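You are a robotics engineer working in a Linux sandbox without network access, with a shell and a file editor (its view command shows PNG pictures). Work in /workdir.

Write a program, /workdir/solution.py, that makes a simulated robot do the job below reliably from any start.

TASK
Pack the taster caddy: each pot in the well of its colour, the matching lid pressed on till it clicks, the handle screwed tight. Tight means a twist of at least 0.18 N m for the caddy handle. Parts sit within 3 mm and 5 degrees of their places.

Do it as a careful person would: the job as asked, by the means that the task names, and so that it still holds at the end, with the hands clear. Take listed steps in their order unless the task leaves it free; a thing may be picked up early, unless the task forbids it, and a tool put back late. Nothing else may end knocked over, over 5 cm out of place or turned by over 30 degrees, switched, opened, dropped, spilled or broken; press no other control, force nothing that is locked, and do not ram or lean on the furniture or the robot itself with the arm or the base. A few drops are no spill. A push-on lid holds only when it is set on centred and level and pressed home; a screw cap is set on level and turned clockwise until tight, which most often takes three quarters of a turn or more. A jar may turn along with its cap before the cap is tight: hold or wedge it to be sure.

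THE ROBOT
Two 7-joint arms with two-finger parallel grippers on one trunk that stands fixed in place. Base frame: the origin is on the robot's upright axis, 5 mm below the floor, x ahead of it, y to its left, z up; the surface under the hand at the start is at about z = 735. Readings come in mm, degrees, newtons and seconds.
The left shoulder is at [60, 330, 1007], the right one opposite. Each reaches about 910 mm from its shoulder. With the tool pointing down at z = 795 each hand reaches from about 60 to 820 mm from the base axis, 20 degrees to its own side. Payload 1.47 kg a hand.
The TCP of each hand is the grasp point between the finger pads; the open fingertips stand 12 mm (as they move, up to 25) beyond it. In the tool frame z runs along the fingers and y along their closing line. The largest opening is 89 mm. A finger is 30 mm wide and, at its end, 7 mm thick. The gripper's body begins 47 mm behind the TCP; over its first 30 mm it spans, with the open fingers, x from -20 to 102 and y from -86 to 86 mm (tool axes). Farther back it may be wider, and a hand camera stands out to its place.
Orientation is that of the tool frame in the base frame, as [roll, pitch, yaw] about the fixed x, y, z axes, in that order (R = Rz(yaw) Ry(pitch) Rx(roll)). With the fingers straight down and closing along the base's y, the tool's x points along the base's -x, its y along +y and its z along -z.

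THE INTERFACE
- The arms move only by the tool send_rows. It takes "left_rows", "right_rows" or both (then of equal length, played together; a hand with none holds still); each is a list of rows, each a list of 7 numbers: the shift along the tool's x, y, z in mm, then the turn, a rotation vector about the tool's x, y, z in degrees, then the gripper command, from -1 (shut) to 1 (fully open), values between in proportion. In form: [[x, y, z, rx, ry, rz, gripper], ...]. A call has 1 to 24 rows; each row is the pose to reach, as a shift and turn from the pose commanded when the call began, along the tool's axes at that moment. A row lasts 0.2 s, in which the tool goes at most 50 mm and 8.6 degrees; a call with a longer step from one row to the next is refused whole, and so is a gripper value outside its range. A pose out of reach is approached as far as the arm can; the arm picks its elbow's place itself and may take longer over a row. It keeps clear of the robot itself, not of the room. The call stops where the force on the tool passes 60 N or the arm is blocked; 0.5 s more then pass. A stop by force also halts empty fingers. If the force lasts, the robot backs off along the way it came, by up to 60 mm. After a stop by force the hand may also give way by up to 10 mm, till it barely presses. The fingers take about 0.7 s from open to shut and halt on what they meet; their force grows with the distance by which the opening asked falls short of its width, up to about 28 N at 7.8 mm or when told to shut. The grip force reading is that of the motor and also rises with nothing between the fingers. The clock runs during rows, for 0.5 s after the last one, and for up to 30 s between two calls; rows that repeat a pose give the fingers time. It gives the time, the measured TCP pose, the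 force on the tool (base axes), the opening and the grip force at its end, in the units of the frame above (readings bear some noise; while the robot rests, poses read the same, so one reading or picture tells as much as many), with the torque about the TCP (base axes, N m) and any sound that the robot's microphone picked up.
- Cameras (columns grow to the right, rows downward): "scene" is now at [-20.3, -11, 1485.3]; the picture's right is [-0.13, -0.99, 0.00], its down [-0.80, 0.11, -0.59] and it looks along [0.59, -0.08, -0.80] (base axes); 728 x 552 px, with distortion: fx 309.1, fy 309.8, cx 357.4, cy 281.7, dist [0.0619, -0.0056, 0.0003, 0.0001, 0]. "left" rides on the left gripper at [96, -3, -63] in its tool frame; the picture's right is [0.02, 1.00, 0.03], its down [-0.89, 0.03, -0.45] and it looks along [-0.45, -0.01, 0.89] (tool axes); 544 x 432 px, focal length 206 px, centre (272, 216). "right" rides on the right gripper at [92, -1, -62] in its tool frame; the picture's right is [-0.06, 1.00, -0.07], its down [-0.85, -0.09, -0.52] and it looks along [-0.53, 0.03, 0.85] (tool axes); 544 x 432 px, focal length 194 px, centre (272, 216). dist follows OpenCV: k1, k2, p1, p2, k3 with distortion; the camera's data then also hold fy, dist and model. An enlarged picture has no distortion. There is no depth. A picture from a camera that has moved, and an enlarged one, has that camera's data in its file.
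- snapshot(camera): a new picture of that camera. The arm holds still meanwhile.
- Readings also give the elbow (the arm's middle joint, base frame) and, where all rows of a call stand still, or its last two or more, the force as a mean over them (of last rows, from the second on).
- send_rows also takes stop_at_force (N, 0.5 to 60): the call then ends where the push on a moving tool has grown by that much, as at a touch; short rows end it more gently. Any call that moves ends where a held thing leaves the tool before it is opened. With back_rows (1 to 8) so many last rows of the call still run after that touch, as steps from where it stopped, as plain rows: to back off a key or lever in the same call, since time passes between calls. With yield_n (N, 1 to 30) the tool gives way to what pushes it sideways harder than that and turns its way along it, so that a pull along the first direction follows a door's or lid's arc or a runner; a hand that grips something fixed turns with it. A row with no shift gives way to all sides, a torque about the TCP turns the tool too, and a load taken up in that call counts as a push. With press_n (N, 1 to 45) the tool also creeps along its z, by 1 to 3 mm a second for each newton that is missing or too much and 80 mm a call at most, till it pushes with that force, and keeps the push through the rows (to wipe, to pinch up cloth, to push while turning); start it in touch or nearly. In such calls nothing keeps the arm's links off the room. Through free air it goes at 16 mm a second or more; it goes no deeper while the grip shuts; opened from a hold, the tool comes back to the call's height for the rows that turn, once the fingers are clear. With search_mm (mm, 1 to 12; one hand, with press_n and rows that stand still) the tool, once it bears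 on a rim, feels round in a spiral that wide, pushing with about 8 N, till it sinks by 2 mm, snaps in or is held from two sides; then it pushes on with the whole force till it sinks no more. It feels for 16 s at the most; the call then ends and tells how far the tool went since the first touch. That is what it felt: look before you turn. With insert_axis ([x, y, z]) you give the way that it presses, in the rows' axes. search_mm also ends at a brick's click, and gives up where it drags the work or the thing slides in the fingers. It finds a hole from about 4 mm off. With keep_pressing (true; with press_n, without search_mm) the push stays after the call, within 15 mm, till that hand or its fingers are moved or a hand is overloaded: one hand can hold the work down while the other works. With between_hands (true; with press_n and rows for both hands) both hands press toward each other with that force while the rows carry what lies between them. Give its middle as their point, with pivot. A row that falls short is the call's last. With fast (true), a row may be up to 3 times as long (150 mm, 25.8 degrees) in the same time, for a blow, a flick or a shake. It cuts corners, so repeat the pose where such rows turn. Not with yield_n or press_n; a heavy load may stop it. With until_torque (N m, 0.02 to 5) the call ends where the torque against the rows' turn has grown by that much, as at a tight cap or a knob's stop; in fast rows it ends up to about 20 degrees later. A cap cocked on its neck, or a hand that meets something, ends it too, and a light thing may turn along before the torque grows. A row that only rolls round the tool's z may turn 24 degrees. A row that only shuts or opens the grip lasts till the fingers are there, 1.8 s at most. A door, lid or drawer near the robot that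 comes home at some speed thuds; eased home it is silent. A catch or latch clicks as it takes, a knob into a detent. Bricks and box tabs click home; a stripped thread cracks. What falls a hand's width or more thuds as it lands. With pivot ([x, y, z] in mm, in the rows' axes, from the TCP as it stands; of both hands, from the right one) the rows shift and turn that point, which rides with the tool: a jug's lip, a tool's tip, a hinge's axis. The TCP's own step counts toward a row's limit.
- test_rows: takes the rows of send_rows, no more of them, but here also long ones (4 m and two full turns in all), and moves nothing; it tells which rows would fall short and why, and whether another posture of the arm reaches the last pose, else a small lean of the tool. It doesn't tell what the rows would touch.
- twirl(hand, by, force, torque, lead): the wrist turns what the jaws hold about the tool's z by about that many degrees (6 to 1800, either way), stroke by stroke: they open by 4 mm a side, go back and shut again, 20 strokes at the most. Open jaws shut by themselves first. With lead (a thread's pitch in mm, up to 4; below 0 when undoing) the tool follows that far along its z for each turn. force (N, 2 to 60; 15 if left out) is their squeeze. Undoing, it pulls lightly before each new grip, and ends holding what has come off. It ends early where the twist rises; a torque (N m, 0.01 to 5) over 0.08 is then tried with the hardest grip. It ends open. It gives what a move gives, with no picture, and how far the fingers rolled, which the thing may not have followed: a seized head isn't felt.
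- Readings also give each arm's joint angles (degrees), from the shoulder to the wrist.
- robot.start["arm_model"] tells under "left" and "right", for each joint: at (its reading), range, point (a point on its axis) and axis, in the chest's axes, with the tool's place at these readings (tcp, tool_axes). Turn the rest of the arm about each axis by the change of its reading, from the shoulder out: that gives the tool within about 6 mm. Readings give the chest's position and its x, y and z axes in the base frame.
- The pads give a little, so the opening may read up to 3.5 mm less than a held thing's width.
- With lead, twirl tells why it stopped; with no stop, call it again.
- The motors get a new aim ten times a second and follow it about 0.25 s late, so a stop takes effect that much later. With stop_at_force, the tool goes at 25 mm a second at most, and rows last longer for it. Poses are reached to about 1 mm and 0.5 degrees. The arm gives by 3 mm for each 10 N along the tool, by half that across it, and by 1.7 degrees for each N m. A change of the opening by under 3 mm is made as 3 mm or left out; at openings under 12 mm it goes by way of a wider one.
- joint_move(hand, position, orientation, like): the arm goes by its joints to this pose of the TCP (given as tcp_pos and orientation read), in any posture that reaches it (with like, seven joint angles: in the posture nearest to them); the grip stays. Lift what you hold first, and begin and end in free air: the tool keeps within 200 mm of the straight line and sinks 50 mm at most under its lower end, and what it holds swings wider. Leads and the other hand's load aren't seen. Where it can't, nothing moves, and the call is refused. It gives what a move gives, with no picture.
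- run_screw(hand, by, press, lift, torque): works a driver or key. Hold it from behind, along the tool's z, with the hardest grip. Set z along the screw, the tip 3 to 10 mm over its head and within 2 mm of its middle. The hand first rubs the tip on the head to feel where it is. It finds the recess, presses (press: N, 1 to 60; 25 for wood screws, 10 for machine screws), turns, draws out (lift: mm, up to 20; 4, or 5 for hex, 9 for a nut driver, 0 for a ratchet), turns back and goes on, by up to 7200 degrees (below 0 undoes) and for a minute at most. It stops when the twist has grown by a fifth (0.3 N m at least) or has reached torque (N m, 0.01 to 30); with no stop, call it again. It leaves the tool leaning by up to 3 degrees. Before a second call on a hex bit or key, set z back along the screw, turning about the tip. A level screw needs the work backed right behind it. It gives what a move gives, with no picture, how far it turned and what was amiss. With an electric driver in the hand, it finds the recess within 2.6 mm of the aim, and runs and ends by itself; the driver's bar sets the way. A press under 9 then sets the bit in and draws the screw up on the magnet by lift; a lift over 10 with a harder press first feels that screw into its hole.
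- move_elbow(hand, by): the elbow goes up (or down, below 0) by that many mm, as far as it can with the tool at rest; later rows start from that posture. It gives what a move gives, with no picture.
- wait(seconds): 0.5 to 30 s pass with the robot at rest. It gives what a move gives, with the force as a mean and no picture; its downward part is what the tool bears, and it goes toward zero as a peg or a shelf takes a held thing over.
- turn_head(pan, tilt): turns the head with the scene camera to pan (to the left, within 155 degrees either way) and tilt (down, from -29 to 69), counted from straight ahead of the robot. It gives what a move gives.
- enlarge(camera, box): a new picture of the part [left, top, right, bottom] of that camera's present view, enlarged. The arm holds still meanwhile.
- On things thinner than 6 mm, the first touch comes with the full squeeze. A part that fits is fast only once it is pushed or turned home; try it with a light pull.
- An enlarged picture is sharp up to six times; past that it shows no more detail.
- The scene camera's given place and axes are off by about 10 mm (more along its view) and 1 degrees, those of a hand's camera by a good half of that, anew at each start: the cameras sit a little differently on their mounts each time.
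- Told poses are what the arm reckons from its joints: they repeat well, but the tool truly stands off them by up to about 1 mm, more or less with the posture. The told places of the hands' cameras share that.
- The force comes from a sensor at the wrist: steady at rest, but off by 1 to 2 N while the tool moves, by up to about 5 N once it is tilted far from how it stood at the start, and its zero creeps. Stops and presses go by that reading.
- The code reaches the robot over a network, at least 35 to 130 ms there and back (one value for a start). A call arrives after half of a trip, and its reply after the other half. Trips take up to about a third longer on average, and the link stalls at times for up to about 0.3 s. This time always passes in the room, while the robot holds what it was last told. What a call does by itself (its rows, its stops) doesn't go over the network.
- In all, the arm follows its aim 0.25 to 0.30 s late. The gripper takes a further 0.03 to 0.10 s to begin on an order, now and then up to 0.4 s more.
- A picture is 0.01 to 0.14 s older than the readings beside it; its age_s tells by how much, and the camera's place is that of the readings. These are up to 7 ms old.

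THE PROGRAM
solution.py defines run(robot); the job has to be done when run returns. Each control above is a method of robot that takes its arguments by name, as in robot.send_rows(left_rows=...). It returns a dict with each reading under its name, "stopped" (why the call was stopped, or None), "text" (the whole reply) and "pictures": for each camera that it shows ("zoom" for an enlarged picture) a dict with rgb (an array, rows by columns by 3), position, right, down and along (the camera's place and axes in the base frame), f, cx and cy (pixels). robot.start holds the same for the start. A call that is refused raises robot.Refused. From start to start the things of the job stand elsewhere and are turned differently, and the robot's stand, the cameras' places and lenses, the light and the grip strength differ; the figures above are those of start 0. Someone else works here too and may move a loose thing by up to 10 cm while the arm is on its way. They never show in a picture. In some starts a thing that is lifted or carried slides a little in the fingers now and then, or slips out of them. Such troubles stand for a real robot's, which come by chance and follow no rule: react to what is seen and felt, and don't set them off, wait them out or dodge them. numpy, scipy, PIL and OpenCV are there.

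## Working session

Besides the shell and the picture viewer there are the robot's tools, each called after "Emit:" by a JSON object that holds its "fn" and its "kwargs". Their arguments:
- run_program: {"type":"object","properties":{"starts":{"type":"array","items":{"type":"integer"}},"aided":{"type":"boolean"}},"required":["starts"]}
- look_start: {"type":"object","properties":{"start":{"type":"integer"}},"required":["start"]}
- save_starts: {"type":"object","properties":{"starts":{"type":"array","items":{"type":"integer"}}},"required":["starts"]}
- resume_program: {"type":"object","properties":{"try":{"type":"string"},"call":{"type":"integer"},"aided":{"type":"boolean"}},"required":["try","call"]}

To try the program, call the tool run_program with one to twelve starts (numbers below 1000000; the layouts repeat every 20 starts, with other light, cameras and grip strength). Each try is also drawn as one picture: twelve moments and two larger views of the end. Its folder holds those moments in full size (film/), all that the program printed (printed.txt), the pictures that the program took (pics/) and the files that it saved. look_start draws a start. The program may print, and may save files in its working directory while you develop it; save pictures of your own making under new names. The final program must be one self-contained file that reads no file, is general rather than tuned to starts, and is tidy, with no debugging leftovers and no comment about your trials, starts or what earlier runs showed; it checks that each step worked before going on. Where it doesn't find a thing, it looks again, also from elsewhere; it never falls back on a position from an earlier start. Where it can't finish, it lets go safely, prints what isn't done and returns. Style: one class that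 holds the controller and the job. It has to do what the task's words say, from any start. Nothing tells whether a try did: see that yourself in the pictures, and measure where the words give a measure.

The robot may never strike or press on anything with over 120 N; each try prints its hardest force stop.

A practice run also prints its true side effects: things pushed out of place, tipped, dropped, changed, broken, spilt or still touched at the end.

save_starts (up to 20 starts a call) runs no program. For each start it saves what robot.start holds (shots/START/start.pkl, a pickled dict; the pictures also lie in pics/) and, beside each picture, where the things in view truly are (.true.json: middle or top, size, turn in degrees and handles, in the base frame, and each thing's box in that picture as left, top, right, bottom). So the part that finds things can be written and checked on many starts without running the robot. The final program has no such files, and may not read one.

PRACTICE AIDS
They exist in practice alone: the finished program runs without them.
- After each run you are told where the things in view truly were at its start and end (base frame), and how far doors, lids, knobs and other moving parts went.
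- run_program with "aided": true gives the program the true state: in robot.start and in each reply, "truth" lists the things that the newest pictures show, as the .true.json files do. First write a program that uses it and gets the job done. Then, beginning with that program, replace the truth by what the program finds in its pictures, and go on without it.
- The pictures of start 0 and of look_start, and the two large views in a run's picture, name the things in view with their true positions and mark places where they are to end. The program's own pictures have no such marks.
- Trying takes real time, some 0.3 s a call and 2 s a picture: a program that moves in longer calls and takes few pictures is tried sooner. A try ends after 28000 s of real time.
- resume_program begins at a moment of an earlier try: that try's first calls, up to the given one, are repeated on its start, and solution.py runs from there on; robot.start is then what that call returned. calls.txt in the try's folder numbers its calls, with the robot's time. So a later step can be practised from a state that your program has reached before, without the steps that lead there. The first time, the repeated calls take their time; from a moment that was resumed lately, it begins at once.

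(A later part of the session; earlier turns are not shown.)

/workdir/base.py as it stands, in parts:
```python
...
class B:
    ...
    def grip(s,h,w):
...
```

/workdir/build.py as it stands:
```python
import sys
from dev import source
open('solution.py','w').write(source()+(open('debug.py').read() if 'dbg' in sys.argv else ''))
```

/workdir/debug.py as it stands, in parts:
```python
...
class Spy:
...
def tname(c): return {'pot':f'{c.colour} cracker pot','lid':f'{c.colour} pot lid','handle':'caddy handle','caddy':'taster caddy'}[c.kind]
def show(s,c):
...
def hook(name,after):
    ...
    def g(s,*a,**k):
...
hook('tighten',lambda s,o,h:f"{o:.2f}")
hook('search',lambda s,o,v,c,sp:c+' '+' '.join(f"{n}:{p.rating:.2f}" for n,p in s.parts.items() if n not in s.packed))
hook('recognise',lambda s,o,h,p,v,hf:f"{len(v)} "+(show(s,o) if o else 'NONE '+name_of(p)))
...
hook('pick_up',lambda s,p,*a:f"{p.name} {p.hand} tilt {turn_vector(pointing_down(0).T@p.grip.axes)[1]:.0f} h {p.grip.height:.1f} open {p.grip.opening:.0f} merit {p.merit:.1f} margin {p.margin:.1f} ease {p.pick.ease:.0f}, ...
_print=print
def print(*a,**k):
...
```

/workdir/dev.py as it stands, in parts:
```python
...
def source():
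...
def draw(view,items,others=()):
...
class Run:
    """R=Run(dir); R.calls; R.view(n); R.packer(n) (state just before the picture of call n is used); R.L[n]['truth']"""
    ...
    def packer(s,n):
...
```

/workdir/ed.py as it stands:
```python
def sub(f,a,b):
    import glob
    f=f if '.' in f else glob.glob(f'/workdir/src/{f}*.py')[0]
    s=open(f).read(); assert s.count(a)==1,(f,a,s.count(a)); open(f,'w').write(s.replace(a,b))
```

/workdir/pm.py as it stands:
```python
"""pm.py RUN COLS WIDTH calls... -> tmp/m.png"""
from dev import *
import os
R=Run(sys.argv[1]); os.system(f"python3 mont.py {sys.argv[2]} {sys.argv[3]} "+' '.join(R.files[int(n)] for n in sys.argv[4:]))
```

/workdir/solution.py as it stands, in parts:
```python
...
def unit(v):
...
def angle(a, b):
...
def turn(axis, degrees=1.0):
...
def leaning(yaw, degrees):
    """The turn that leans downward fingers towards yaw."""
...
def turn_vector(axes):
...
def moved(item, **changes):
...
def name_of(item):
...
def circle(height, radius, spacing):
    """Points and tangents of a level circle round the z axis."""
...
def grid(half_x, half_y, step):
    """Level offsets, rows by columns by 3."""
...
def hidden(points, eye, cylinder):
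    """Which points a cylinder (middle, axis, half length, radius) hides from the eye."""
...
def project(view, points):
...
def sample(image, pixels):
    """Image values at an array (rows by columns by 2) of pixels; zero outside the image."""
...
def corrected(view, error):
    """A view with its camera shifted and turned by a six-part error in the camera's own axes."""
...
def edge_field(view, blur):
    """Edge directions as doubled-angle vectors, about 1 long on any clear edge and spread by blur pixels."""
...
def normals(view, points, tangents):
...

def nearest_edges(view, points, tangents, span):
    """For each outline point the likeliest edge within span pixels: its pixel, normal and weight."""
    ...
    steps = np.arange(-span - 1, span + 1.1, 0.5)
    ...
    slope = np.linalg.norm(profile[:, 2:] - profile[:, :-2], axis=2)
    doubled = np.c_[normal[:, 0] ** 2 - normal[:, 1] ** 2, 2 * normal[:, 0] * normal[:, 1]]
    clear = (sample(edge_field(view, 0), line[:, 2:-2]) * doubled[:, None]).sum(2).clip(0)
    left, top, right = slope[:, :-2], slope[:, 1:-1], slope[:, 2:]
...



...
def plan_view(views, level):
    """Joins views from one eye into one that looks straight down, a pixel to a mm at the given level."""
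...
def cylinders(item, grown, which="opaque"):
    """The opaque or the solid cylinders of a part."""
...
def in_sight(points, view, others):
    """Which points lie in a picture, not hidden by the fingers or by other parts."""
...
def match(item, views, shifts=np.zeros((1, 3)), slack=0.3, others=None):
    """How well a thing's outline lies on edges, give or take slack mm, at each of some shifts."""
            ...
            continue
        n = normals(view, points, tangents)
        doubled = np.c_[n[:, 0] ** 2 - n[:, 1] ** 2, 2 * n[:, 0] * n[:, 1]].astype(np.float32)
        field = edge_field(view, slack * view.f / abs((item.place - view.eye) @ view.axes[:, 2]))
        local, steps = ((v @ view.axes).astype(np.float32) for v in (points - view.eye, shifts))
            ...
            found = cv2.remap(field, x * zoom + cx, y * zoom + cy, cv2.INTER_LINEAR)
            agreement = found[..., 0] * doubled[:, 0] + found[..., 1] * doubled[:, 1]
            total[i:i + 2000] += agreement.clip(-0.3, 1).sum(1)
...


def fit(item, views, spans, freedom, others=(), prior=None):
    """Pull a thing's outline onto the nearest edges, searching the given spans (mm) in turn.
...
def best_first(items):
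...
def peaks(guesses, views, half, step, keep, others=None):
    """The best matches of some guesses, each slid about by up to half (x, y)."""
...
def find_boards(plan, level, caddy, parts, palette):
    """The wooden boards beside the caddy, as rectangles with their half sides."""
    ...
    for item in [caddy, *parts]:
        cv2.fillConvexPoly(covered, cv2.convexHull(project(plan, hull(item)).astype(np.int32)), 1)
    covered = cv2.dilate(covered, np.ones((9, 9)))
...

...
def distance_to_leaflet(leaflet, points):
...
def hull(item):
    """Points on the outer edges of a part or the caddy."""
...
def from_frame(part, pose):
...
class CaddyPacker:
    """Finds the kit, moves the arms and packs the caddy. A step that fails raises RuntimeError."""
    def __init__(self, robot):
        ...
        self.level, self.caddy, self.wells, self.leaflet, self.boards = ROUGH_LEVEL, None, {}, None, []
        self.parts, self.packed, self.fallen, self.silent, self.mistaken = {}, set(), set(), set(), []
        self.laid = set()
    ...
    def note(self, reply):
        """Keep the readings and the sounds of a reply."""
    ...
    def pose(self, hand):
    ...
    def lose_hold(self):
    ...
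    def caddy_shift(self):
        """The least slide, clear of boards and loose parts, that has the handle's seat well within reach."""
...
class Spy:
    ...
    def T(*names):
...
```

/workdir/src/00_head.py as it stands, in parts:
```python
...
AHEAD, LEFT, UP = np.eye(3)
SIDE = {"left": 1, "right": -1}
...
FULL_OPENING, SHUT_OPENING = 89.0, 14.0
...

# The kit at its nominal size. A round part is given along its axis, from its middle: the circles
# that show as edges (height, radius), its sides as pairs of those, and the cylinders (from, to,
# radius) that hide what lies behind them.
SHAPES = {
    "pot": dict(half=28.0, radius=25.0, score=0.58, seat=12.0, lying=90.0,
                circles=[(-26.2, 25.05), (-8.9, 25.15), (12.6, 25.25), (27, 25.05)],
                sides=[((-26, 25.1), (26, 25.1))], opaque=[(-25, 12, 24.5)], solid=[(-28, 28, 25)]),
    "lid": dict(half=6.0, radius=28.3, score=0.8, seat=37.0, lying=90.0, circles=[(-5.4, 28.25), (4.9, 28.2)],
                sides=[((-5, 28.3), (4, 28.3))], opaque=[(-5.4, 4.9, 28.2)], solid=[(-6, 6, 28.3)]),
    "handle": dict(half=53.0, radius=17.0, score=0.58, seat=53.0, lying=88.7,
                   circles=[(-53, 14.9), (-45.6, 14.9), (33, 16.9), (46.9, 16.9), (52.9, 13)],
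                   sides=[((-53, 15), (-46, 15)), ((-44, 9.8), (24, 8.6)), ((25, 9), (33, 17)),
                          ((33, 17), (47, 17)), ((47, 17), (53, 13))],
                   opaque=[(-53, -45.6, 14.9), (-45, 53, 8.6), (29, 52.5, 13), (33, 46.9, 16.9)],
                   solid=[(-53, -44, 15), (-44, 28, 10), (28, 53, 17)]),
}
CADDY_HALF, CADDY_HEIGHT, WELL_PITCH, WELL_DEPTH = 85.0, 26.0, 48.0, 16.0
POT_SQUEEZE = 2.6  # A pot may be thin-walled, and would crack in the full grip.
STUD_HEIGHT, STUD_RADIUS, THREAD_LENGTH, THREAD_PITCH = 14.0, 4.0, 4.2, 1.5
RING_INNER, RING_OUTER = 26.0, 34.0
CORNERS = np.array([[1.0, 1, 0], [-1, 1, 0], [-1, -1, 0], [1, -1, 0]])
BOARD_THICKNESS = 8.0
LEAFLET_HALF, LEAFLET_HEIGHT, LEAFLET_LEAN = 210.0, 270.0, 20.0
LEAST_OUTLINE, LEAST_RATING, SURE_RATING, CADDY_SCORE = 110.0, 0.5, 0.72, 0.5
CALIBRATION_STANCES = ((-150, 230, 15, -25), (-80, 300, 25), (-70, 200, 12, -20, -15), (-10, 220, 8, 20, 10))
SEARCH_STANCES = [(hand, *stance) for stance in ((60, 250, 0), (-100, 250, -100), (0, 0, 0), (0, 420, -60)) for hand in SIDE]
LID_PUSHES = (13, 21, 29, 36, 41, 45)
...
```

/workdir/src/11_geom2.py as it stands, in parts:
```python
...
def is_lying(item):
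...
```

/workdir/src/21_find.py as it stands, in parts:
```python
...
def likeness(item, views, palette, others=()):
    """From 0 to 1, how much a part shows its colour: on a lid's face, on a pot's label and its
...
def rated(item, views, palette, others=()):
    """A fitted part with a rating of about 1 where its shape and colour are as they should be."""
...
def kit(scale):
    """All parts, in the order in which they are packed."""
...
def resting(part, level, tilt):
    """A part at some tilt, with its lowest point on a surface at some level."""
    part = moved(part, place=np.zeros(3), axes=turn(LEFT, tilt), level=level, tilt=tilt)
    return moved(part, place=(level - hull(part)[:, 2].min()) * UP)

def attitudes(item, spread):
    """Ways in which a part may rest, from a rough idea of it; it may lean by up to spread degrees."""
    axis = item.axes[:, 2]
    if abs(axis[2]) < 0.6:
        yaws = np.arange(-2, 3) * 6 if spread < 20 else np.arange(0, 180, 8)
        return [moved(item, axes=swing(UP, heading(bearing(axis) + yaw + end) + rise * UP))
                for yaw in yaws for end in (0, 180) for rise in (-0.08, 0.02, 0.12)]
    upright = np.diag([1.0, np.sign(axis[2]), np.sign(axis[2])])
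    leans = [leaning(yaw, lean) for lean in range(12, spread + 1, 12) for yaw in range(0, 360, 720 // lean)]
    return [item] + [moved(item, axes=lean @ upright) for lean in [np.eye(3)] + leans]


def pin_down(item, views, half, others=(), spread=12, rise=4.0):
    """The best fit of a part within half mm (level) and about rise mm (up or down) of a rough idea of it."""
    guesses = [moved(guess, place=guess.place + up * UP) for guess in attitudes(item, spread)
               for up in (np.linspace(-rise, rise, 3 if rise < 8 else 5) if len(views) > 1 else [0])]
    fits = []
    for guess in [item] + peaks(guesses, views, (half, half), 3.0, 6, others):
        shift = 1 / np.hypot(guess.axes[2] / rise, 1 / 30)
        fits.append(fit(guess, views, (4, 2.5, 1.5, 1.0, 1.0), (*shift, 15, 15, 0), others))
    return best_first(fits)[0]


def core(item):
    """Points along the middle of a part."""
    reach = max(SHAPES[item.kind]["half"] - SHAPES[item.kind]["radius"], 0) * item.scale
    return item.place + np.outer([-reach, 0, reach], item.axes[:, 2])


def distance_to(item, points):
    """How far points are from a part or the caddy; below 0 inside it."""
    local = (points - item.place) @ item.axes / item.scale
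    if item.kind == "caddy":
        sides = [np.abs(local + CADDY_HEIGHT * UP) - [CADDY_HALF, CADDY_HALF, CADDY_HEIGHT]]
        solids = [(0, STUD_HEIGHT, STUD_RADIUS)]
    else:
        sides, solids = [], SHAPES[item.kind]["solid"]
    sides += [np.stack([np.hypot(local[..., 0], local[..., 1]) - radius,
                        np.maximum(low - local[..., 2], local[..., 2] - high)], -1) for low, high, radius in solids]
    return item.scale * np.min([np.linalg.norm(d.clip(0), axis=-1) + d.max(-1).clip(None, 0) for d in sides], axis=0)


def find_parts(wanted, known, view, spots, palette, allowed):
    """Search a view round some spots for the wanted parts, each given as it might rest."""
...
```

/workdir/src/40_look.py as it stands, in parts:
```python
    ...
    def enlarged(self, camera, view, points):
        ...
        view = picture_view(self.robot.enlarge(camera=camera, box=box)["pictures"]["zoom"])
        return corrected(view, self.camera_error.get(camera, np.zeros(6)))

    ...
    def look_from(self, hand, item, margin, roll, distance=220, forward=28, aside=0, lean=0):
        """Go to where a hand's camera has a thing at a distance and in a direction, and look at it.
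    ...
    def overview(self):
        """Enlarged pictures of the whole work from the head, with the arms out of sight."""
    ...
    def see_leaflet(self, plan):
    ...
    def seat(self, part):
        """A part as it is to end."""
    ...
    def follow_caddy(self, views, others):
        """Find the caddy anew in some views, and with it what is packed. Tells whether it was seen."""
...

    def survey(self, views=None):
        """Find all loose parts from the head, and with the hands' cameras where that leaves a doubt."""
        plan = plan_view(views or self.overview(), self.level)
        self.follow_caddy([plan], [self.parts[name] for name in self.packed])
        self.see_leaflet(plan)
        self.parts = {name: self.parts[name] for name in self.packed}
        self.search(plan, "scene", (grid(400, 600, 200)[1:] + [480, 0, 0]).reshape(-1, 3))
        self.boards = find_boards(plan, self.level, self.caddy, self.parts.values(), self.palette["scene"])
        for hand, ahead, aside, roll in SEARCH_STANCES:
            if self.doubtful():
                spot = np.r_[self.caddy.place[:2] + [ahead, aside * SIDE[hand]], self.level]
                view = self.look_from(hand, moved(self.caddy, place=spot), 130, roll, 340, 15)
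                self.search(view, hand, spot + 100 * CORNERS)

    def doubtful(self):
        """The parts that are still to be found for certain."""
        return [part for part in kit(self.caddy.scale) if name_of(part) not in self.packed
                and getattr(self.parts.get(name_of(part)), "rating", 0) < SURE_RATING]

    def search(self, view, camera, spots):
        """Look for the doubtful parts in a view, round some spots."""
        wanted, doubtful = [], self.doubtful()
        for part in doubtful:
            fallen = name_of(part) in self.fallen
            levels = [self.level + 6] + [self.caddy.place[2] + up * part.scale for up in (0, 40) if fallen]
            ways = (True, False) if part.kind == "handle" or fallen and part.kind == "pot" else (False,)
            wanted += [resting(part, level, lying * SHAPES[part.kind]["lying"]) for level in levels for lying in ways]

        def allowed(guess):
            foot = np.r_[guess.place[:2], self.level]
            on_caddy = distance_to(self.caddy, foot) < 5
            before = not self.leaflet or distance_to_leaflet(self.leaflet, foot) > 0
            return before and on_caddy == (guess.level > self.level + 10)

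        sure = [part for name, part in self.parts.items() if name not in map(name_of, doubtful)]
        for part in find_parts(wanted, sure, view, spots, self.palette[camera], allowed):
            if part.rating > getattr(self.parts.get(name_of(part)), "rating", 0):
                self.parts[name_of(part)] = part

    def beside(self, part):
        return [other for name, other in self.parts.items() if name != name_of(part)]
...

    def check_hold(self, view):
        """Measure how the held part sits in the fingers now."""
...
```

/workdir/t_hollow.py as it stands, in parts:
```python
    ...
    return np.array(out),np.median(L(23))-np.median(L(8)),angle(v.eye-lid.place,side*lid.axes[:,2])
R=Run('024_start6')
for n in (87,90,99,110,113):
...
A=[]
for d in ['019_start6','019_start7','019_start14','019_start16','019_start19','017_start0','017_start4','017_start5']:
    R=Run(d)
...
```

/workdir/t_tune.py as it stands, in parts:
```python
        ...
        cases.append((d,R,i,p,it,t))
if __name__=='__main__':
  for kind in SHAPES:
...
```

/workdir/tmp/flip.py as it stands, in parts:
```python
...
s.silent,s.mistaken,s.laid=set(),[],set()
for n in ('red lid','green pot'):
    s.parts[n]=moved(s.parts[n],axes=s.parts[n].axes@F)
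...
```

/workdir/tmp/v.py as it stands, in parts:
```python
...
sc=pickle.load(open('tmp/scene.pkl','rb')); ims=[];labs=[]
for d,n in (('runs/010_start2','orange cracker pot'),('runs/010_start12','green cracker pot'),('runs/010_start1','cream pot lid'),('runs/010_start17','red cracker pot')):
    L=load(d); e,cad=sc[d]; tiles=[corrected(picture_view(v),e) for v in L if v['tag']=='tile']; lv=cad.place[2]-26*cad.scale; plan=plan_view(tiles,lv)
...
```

```bash
cd /workdir && python3 - <<'E'
from ed import sub
s=open('src/21_find.py').read()
a=s.index('def attitudes('); b=s.index('def core(')
s=s[:a]+'''def attitudes(item, spread):
    """A part leaning in all directions by up to spread degrees from how it is."""
    step = SHAPES[item.kind]["step"]
    return [item] + [moved(item, axes=item.axes @ leaning(yaw, lean)) for lean in range(step, spread + 1, step)
                     for yaw in bearings(lean, step)]


def bearings(tilt, step):
    """The directions to lean in, so that axes of some tilt come about step degrees apart."""
    return np.linspace(0, 360, int(360 * np.sin(np.radians(tilt)) / step) + 1, endpoint=False)


def unexplained(view, known):
    """A view without the edges that some known things account for."""
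    keep = np.ones(view.rgb.shape[:2], np.uint8)
    for item in known:
        if item.kind == "caddy":
            for corner, radius in product(CORNERS, (RING_INNER, RING_OUTER)):
                ring = item.place + item.scale * (circle(0, radius, 6)[0] + WELL_PITCH * corner) @ item.axes.T
                cv2.polylines(keep, [project(view, ring).astype(np.int32)], True, 0)
        else:
            cv2.fillConvexPoly(keep, silhouette(item, view), 0)
    return moved(view, fields={0: edge_field(view, 0) * cv2.erode(keep, np.ones((5, 5)))[..., None]})


def silhouette(item, view):
    return cv2.convexHull(project(view, hull(item)).clip(-9000, 9000).astype(np.int32))


def refit(item, views, others, rise):
    """A part fitted from near by, its height being known to about rise mm."""
    return fit(item, views, (4, 2.5, 1.5, 1.0, 1.0), (*1 / np.hypot(item.axes[2] / rise, 1 / 30), 15, 15, 0), others)


def pin_down(item, views, half, others=(), spread=12, rise=4.0):
    """Fits of a part, best first, within half mm (level) and about rise mm (up or down) of a rough idea of it."""
    guesses = [moved(guess, place=guess.place + up * UP) for guess in attitudes(item, spread)
               for up in (np.linspace(-rise, rise, 3 if rise < 8 else 7) if len(views) > 1 else [0])]
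    guesses = peaks(guesses, views, (half, half), 3.0, 6 if spread < 30 else 14, others)
    return best_first([refit(guess, views, others, rise) for guess in [item] + guesses])


def shows_hollow(lid, view, others):
    """Whether the face of a lid that a camera sees has a rim and a dark wall, as its underside has."""
    height = 5.3 * np.sign((view.eye - lid.place) @ lid.axes[:, 2])
    rims, tones = [], {}
    for radius in (8, 22, 23, 24, 25):
        points, tangents = (v @ lid.axes.T for v in circle(height, radius, 2))
        points = lid.place + lid.scale * points
        pixels, seen = project(view, points)[None], in_sight(points, view, others)
        rims += list((sample(edge_field(view, 1), pixels)[0] * doubled(normals(view, points, tangents))).sum(1)[seen])
        tones[radius] = np.median(np.log(sample(view.rgb, pixels)[0].max(1) + 5)[seen | ~seen.any()])
    return np.mean([0, *rims]) + (tones[8] - tones[23]) / 2 > 0.16


def oriented(item, views, others):
    """A fitted part or the same turned over, whichever the views show."""
    axis, over = item.axes[:, 2], moved(item, axes=item.axes @ np.diag([1.0, -1, -1]))
    if item.kind == "lid":
        view = max(views, key=lambda view: abs(unit(view.eye - item.place) @ axis))
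        right = shows_hollow(item, view, others) == ((view.eye - item.place) @ axis < 0)
        return item if right else refit(over, views, others, 4)
    fits = [refit(moved(over, place=item.place + by * axis), views, others, 4) for by in (0, 3.7)]
    return max([item, *fits], key=lambda fitted: fitted.score + 0.01 * fitted.axes[2, 2])


'''+s[b:]
a=s.index('def find_parts(')
s=s[:a]+'''def clashes(item, other, view):
    """Whether a part that seems found is in truth another one. Above the table, parts may rest on each other."""
    pairs = list(permutations((item, other)))
    gap = min(distance_to(b, core(a)).min() for a, b in pairs)
    if item.aloft:
        return gap < -5
    return gap < 4 or any(hidden(a.place[None], view.eye, cylinders(b, 0, "solid")[0])[0] for a, b in pairs)


def rough_places(part, view, spots):
    """Where round some spots a view might show a part that rests like the given one, turned any way."""
    turns = [turn(UP, yaw) @ part.axes for yaw in bearings(part.tilt, SHAPES[part.kind]["step"])]
    return [guess for spot in spots for guess in peaks(
        [moved(part, place=np.r_[spot[:2], part.place[2]], axes=axes) for axes in turns], [view], (104, 104), 4, 10)]


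def find_parts(wanted, guesses, known, view, palette, allowed):
    """The wanted parts that a view shows at some of the guessed places."""
    found = []
    for part in wanted:
        tinted = [moved(guess, colour=part.colour) for guess in guesses if guess.kind == part.kind]
        kept = []
        for guess in sorted(filter(allowed, tinted), key=lambda g: -g.score * (0.5 + likeness(g, [view], palette, known))):
            alike = [other for other in kept if (other.tilt, other.aloft) == (guess.tilt, guess.aloft)]
            if len(alike) < (4 if len(kept) > 12 else 7) and all(np.linalg.norm(guess.place - o.place) > 16 for o in alike):
                kept.append(guess)
        found += [rated(pin_down(guess, [view], 16, known, rise=1.0)[0], [view], palette, known) for guess in kept[:24]]
    taken = []
    for item in sorted(filter(allowed, found), key=lambda item: -item.rating):
        if item.rating > LEAST_RATING and name_of(item) not in map(name_of, taken) and not any(
                clashes(item, other, view) for other in [*known, *taken]):
            taken.append(item)
    return taken
'''
open('src/21_find.py','w').write(s)
sub('22','''cv2.convexHull(project(plan, hull(item)).astype(np.int32))''','''silhouette(item, plan)''')
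sub('11','''def nearest_edges(''','''def doubled(normal):
    """Unit vectors at twice their angle, so that opposite ones are the same."""
    return np.c_[normal[:, 0] ** 2 - normal[:, 1] ** 2, 2 * normal[:, 0] * normal[:, 1]].astype(np.float32)


def nearest_edges(''')
sub('11','''    doubled = np.c_[normal[:, 0] ** 2 - normal[:, 1] ** 2, 2 * normal[:, 0] * normal[:, 1]]
    clear = (sample(edge_field(view, 0), line[:, 2:-2]) * doubled[:, None])''','''    clear = (sample(edge_field(view, 0), line[:, 2:-2]) * doubled(normal)[:, None])''')
sub('20','''        n = normals(view, points, tangents)
        doubled = np.c_[n[:, 0] ** 2 - n[:, 1] ** 2, 2 * n[:, 0] * n[:, 1]].astype(np.float32)
''','''        wanted = doubled(normals(view, points, tangents))
''')
sub('20','''found[..., 0] * doubled[:, 0] + found[..., 1] * doubled[:, 1]''','''found[..., 0] * wanted[:, 0] + found[..., 1] * wanted[:, 1]''')
s=open('src/00_head.py').read()
a=s.index('# The kit at its'); b=s.index('CADDY_HALF,')
s=s[:a]+'''# The kit at its nominal size. A round part is given along its axis, from its middle: the circles
# that show as edges (height, radius), its sides as pairs of those, and the cylinders (from, to,
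# radius) that hide what lies behind them and that fill it. score is how well its outline usually
# matches, seat the height of its middle over the caddy's top, and step the angle between the
# attitudes that a search tries. Its axis is tilted as in usual, lying or, after a fall, fallen.
SHAPES = {
    "pot": dict(half=28.0, radius=25.0, score=0.58, seat=12.0, step=12,
                usual=[0], lying=90, fallen=[0, 25, 55, 75, 90],
                circles=[(-26.2, 25.05), (-8.9, 25.15), (12.6, 25.25), (27, 25.05)],
                sides=[((-26, 25.1), (26, 25.1))], opaque=[(-25, 12, 24.5)], solid=[(-28, 28, 25)]),
    "lid": dict(half=6.0, radius=28.3, score=0.8, seat=37.0, step=12,
                usual=[0], lying=90, fallen=[0, 25, 50, 70, 90],
                circles=[(-5.4, 28.25), (4.9, 28.2)],
                sides=[((-5, 28.3), (4, 28.3))], opaque=[(-5.4, 4.9, 28.2)], solid=[(-6, 6, 28.3)]),
    "handle": dict(half=53.0, radius=17.0, score=0.58, seat=53.0, step=8,
                   usual=[0, 88.7], lying=88.7, fallen=[0, 45, 70, 88.7, 107, 132],
                   circles=[(-53, 14.9), (-45.6, 14.9), (33, 16.9), (46.9, 16.9), (52.9, 13)],
                   sides=[((-53, 15), (-46, 15)), ((-44, 9.8), (24, 8.6)), ((25, 9), (33, 17)),
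                          ((33, 17), (47, 17)), ((47, 17), (53, 13))],
                   opaque=[(-53, -45.6, 14.9), (-45, 53, 8.6), (29, 52.5, 13), (33, 46.9, 16.9)],
                   solid=[(-53, -44, 15), (-44, 28, 10), (28, 53, 17)]),
}
'''+s[b:]
s=s.replace('''SEARCH_STANCES = [(hand, *stance) for stance in ((60, 250, 0), (-100, 250, -100), (0, 0, 0), (0, 420, -60)) for hand in SIDE]''','''SEARCH_STANCES = ((60, 250, 0), (0, 0, 0), (-100, 250, -100), (0, 420, -60))''')
open('src/00_head.py','w').write(s)
s=open('src/40_look.py').read()
a=s.index('    def survey('); b=s.index('    def check_hold(')
s=s[:a]+'''    def survey(self, views=None):
        """Find all loose parts from the head, and with the hands' cameras where that leaves a doubt."""
        plan, spots = plan_view(views or self.overview(), self.level), (grid(400, 600, 200)[1:] + 480 * AHEAD).reshape(-1, 3)
        self.follow_caddy([plan], [self.parts[name] for name in self.packed])
        self.see_leaflet(plan)
        self.parts = {name: self.parts[name] for name in self.packed}
        self.search(plan, "scene", spots, self.doubtful(), "usual")
        if self.fallen - self.packed:
            self.fallen.update(map(name_of, self.doubtful()))
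            self.search(plan, "scene", spots, self.doubtful(), "fallen")
        self.boards = find_boards(plan, self.level, self.caddy, self.parts.values(), self.palette["scene"])
        for (ahead, aside, roll), hand in product(SEARCH_STANCES, SIDE):
            wanted = self.doubtful()
            if wanted:
                spot = np.r_[self.caddy.place[:2] + [ahead, aside * SIDE[hand]], self.level]
                view = self.look_from(hand, moved(self.caddy, place=spot), 130, roll, 340, 15)
                rest = "fallen" if self.fallen & set(map(name_of, wanted)) else "usual"
                self.search(view, hand, spot + 100 * CORNERS, wanted, rest)

    def doubtful(self):
        """The parts that are still to be found for certain."""
        return [part for part in kit(self.caddy.scale) if name_of(part) not in self.packed
                and getattr(self.parts.get(name_of(part)), "rating", 0) < SURE_RATING]

    def search(self, view, camera, spots, wanted, rest):
        """Look in a view, round some spots, for parts that rest as usual or as they may have fallen."""
        caddy, guesses = self.caddy, []
        sure = [part for name, part in self.parts.items() if name not in map(name_of, wanted)]
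        bare = unexplained(view, [caddy, *sure])
        levels = [self.level + 6] + [caddy.place[2] + up * caddy.scale for up in (-10, 10, 40) if rest == "fallen"]
        for part in {part.kind: part for part in wanted}.values():
            for level, tilt in product(levels, SHAPES[part.kind][rest]):
                aloft = level != levels[0]
                guesses += rough_places(moved(resting(part, level, tilt), aloft=aloft), bare, [caddy.place] if aloft else spots)
        guesses += [moved(self.seat(part), tilt=0, aloft=True, score=1) for part in wanted if rest == "fallen"]
        for part in find_parts(wanted, guesses, sure, view, self.palette[camera], self.is_possible):
            if part.rating > getattr(self.parts.get(name_of(part)), "rating", 0):
                self.parts[name_of(part)] = part

    def is_possible(self, guess):
        """Whether a part could rest like this, and hasn't already been looked for there twice in vain."""
        foot = np.r_[guess.place[:2], self.level]
        outside = distance_to(self.caddy, foot)
        vain = [part for part in self.mistaken if name_of(part) == name_of(guess)
                and np.linalg.norm(part.place - guess.place) < 15 and abs(part.axes[:, 2] @ guess.axes[:, 2]) > 0.94]
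        return ((outside < 15 if guess.aloft else outside > 0) and len(vain) < 2
                and (not self.leaflet or distance_to_leaflet(self.leaflet, foot) > 0))

    def beside(self, part):
        return [other for name, other in self.parts.items() if name != name_of(part)]

    def recognise(self, hand, part, views, half):
        """Measure a part in close views. Gives None unless the latest view shows it."""
        others, fallen, palette = self.beside(part), name_of(part) in self.fallen, self.palette[hand]
        if fallen:
            fits = pin_down(part, views, half + 6, others, 24 if views[1:] else 180, 21.0 if views[1:] else 8.0)
            found = max(fits, key=lambda fitted: rated(fitted, views, palette, others).rating)
        else:
            found = pin_down(part, views, half, others)[0]
        if fallen or views[1:]:
            found = oriented(found, views, others)
        latest = moved(found, score=match(found, views[-1:], others=others)[0])
        found = moved(found, rating=rated(latest, views, palette, others).rating)
        if found.rating < LEAST_RATING:
            return None
        if angle(found.axes[:, 2], UP) < 3.5:
            found.axes = np.eye(3)
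        self.parts[name_of(part)] = found
        return found

'''+s[b:]
open('src/40_look.py','w').write(s)
sub('21','''axes=turn(LEFT, tilt), level=level, tilt=tilt)''','''axes=turn(LEFT, tilt), tilt=tilt)''')
s=open('debug.py').read()
s=s.replace('''_print=print''','''DROPS=0
_rng=np.random.default_rng(); _dropped=[]; _send=CaddyPacker.send
def send(s,hand,poses,**k):
    if s.held and not k and len(poses)>5 and np.linalg.norm((poses[-1][0]-poses[0][0])[:2])>60 and len(_dropped)<DROPS and name_of(s.held) not in _dropped and _rng.random()<0.6:
        n=int(_rng.integers(1,len(poses))); _dropped.append(name_of(s.held)); here,axes=s.pose(hand); op=s.held.grip.width+5
        rows=[[*((p-here)@axes).tolist(),*turn_vector(axes.T@r).tolist(),float(2*(op if i>=n else s.opening[hand])/FULL_OPENING-1)] for i,(p,r) in enumerate((poses+[poses[-1]]*4)[:n+4])][:24]
        s.note(s.robot.send_rows(**{hand+'_rows':rows})); s.opening[hand]=op
        print(f"[{s.robot.n}] DROP {name_of(s.held)} row {n}/{len(poses)} at {from_frame(s.held,poses[n]).place} caddy {s.caddy.place}")
        s.lose_hold()
    return _send(s,hand,poses,**k)
CaddyPacker.send=send
hook('draw_in',lambda s,o,sh:f"{sh}")
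_print=print''')
s=s.replace('''hook('search',lambda s,o,v,c,sp:c+' '+' '.join(f"{n}:{p.rating:.2f}" for n,p in s.parts.items() if n not in s.packed))''','''hook('search',lambda s,o,v,c,sp,w,rest:f"{c} {rest} "+' '.join((show(s,s.parts[n]) if n in s.fallen or s.parts[n].rating<0.8 else '.') if n in s.parts else 'NO '+n for n in map(name_of,w)))''')
open('debug.py','w').write(s)
open('build.py','w').write('''import sys
from dev import source
d=open('debug.py').read() if 'dbg' in sys.argv else ''
if 'drop' in sys.argv: d=d.replace('DROPS=0','DROPS=9')
open('solution.py','w').write(source()+d)
''')
E
cat > t_search.py <<'E'
from dev import *
def rep(p,R,n):
    out=[]
    for k,c in p.parts.items():
        if k in p.packed: continue
        t=R.L[n]['truth'].get(tname(c)); e=np.linalg.norm(c.place-t['centre']) if t else -1
        if e>6 or c.rating<.8: out.append(f"{k} r{c.rating:.2f} e{e:.0f} tilt{angle(c.axes[:,2],UP):.0f}/{t and t['tilt']}")
    return len(p.parts),out
def scene(R,n,fallen=()):
    p=R.packer(n); p.palette=R.L[R.calls[-1]]['palette']; p.mistaken=getattr(p,'mistaken',[])
    vs=[R.view(k) for k in (n-2,n-1,n)]
    if 'scene' not in p.camera_error: vs=[corrected(v,R.L[R.calls[-1]]['camera_error']['scene']) for v in vs]
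    plan=plan_view(vs,p.level); spots=(grid(400,600,200)[1:]+480*AHEAD).reshape(-1,3)
    p.parts={k:p.parts[k] for k in p.packed}; t=time.time()
    p.search(plan,'scene',spots,p.doubtful(),'usual'); print(R.d,n,'usual',rep(p,R,n),round(time.time()-t,1))
    if fallen:
        for k in fallen: p.parts.pop(k,None)
        t=time.time(); p.search(plan,'scene',spots,p.doubtful(),'fallen'); print('   fallen',rep(p,R,n),round(time.time()-t,1))
    return p,plan
if __name__=='__main__':
    for d in ['019_start6','019_start7','019_start14','019_start19']: scene(Run(d),48,['handle'] if d[-1]=='6' else ['cream pot'] if d[-1]=='7' else ['cream lid'] if d[-1]=='4' else ())
    scene(Run('019_start1'),158,['green pot']); scene(Run('024_start6'),117,['red lid'])
E
python3 t_search.py
```

```text
runs/019_start6 48 usual (9, ['red pot r0.81 e9 tilt2/0']) 8.6
   fallen (9, ['red pot r0.81 e9 tilt2/0', 'handle r1.16 e160 tilt39/93']) 18.5
runs/019_start7 48 usual (9, ['green lid r1.01 e7 tilt1/0']) 10.3
   fallen (9, ['green lid r1.01 e7 tilt1/0']) 12.5
runs/019_start14 48 usual (9, ['cream lid r0.76 e4 tilt1/0']) 8.8
   fallen (9, []) 6.8
runs/019_start19 48 usual (9, ['green pot r1.01 e8 tilt0/0', 'cream pot r0.75 e4 tilt11/10']) 8.3
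runs/019_start1 158 usual (9, ['green pot r0.70 e2 tilt9/165', 'cream lid r0.67 e9 tilt0/0', 'handle r0.53 e237 tilt84/83']) 7.1
   fallen (9, ['cream lid r0.70 e456 tilt86/0', 'handle r1.02 e203 tilt136/83', 'green pot r0.74 e15 tilt41/165']) 32.0
runs/024_start6 117 usual (9, ['red pot r0.81 e9 tilt2/0', 'red lid r0.65 e4 tilt2/180']) 8.1
   fallen (9, ['red pot r0.81 e9 tilt2/0', 'red lid r0.65 e4 tilt2/180']) 6.5
```

```bash
cd /workdir && python3 - <<'E'
from t_search import *
ims=[]
for d,n,f in (('019_start6',48,['handle']),('019_start1',158,['green pot'])):
    R=Run(d); p,plan=scene(R,n,f)
    im=draw(plan,[c for k,c in p.parts.items() if k not in p.packed])
    ims.append(im[150:800,200:1320][::-1,::-1])
cv2.imwrite('tmp/m.png',np.vstack(ims))
E
```

```text
runs/019_start6 48 usual (9, ['red pot r0.81 e9 tilt2/0']) 8.4
   fallen (9, ['red pot r0.81 e9 tilt2/0', 'handle r1.16 e160 tilt39/93']) 16.7
runs/019_start1 158 usual (9, ['green pot r0.70 e2 tilt9/165', 'cream lid r0.67 e9 tilt0/0', 'handle r0.53 e237 tilt84/83']) 7.3
   fallen (9, ['cream lid r0.70 e456 tilt86/0', 'handle r1.02 e203 tilt136/83', 'green pot r0.74 e15 tilt41/165']) 33.2
```

View /workdir/tmp/m.png

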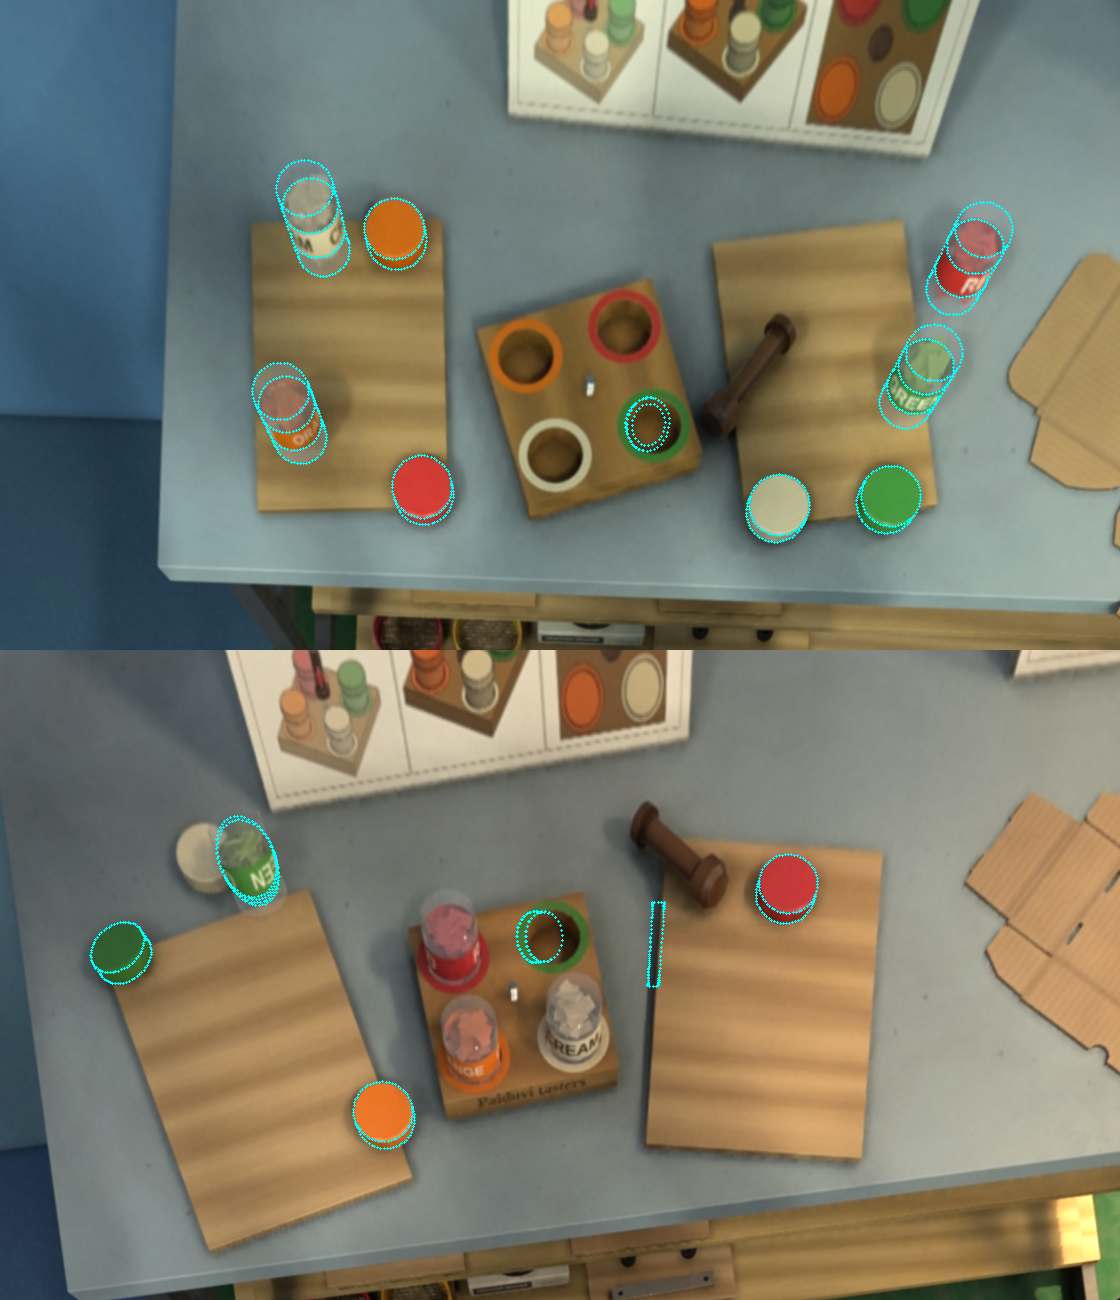

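```bash
cd /workdir && python3 - <<'E'
from ed import sub
sub('21','''    """A part leaning in all directions by up to spread degrees from how it is."""
    step = SHAPES[item.kind]["step"]
    return [item] + [moved(item, axes=item.axes @ leaning(yaw, lean)) for lean in range(step, spread + 1, step)
                     for yaw in bearings(lean, step)]
''','''    """A part leaning in all directions by up to spread degrees from how it is, or from lying end for end."""
    step = SHAPES[item.kind]["step"]
    leans = {lean for k in range(0, spread + 1, step) for lean in (k, 180 - k if spread < 90 and is_lying(item) else k)}
    return [moved(item, axes=item.axes @ leaning(yaw, lean)) for lean in sorted(leans) for yaw in bearings(lean, step)]
''')
sub('21','''def find_caddy(''','''def exposure(item, views):
    """From 0 to 1, how much of itself a part turns to the cameras: end on or edge on, it tells little."""
    shape = SHAPES[item.kind]
    end, side = unit(np.array([np.pi * shape["radius"], 4 * shape["half"]]))
    slants = np.radians([angle(view.eye - item.place, item.axes[:, 2]) for view in views])
    return min((end * np.abs(np.cos(slants)) + side * np.sin(slants)).max() / 0.65, 1.0)


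def find_caddy(''')
sub('21','''        found += [rated(pin_down(guess, [view], 16, known, rise=1.0)[0], [view], palette, known) for guess in kept[:24]]
''','''        for guess in kept[:24]:
            item = rated(pin_down(guess, [view], 16, known, rise=1.0)[0], [view], palette, known)
            found.append(moved(item, rating=item.rating * exposure(item, [view])))
''')
sub('40','''rated(fitted, views, palette, others).rating)''','''rated(fitted, views, palette, others).rating * exposure(fitted, views))''')
E
python3 t_search.py
```

```text
runs/019_start6 48 usual (9, ['red pot r0.81 e9 tilt2/0']) 8.6
   fallen (9, ['red pot r0.81 e9 tilt2/0']) 17.8
runs/019_start7 48 usual (9, ['green lid r1.01 e7 tilt1/0']) 8.6
   fallen (9, ['green lid r1.01 e7 tilt1/0']) 9.8
runs/019_start14 48 usual (9, ['cream lid r0.76 e4 tilt1/0']) 8.5
   fallen (9, []) 6.8
runs/019_start19 48 usual (9, ['green pot r1.01 e8 tilt0/0', 'cream pot r0.75 e4 tilt11/10']) 9.1
runs/019_start1 158 usual (9, ['handle r0.72 e5 tilt89/83', 'green pot r0.70 e2 tilt9/165', 'cream lid r0.67 e9 tilt0/0']) 7.5
   fallen (9, ['handle r0.72 e5 tilt89/83', 'cream lid r0.67 e9 tilt0/0', 'green pot r0.74 e15 tilt41/165']) 35.9
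runs/024_start6 117 usual (9, ['red pot r0.81 e9 tilt2/0', 'red lid r0.65 e4 tilt2/180']) 8.6
   fallen (9, ['red pot r0.81 e9 tilt2/0', 'red lid r0.65 e4 tilt2/180']) 6.8
```

```bash
cd /workdir && python3 - <<'E'
from ed import sub
sub('21','spread=12, rise','spread=16, rise')
E
python3 - <<'E'
from t_search import *
R=Run('019_start1'); p,plan=scene(R,158)
h=p.parts['handle']; print(h.place,h.axes[:,2],h.score,likeness(h,[plan],p.palette['scene']),exposure(h,[plan]))
for f in pin_down(h,[plan],16,rise=1.0): print(f.place,f.axes[:,2],f.score)
E
```

```text
runs/019_start1 158 usual (9, ['green pot r0.70 e2 tilt9/165', 'cream lid r0.67 e9 tilt0/0']) 7.8
[ 768.71 -116.52  762.09] [-0.74 -0.66  0.13] 0.5769589189170063 1.0 1.0
[ 769.07 -116.57  761.78] [-0.74 -0.66  0.13] 0.5789208895918252
[ 769.07 -116.57  761.78] [-0.74 -0.66  0.13] 0.5789208895918252
[ 765.93 -119.62  762.06] [-0.77 -0.6   0.2 ] 0.41401075883345173
[ 775.75 -110.1   762.26] [ 0.78  0.54 -0.32] 0.36561572016501914
[ 772.94 -122.19  762.02] [-0.82 -0.56  0.12] 0.35571183638139203
[ 774.63 -110.64  761.99] [-0.81 -0.49  0.32] 0.3547203495817364
[ 774.36 -112.94  762.12] [ 0.73  0.64 -0.25] 0.2910855862462945
```

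```bash
cd /workdir && python3 build.py dbg drop && python3 -m pyflakes solution.py 2>&1 | head; python3 - <<'E'
from dev import *
for d in ('019_start14','019_start19','019_start7','019_start1'):
    R=Run(d); p=R.packer(R.calls[17]); t=time.time(); print(d,p.caddy.place,p.caddy_shift(),round(time.time()-t,1)); pl=p.state and p.plan(p.caddy,[p.caddy]); print(pl.hand,pl.merit,pl.margin,pl.pick.ease)
E
```

```text
python3.13: No module named pyflakes
019_start14 [698.04 -51.89 749.34] [-14.   0.   0.] 0.3
right 25.620143477866687 77.81837047679532 16.433680798463683
019_start19 [694.12  27.16 753.61] [-14.  14.   0.] 0.3
left 26.357099031170037 85.0912051151223 26.766832095690916
019_start7 [ 668.48 -205.24  751.24] [0. 0. 0.] 0.0
right 28.907204272499747 88.91453937891288 35.25396941508647
019_start1 [628.8   44.48 765.95] [0. 0. 0.] 0.0
left 28.916256760011525 71.43662702061661 39.1061357706284
```

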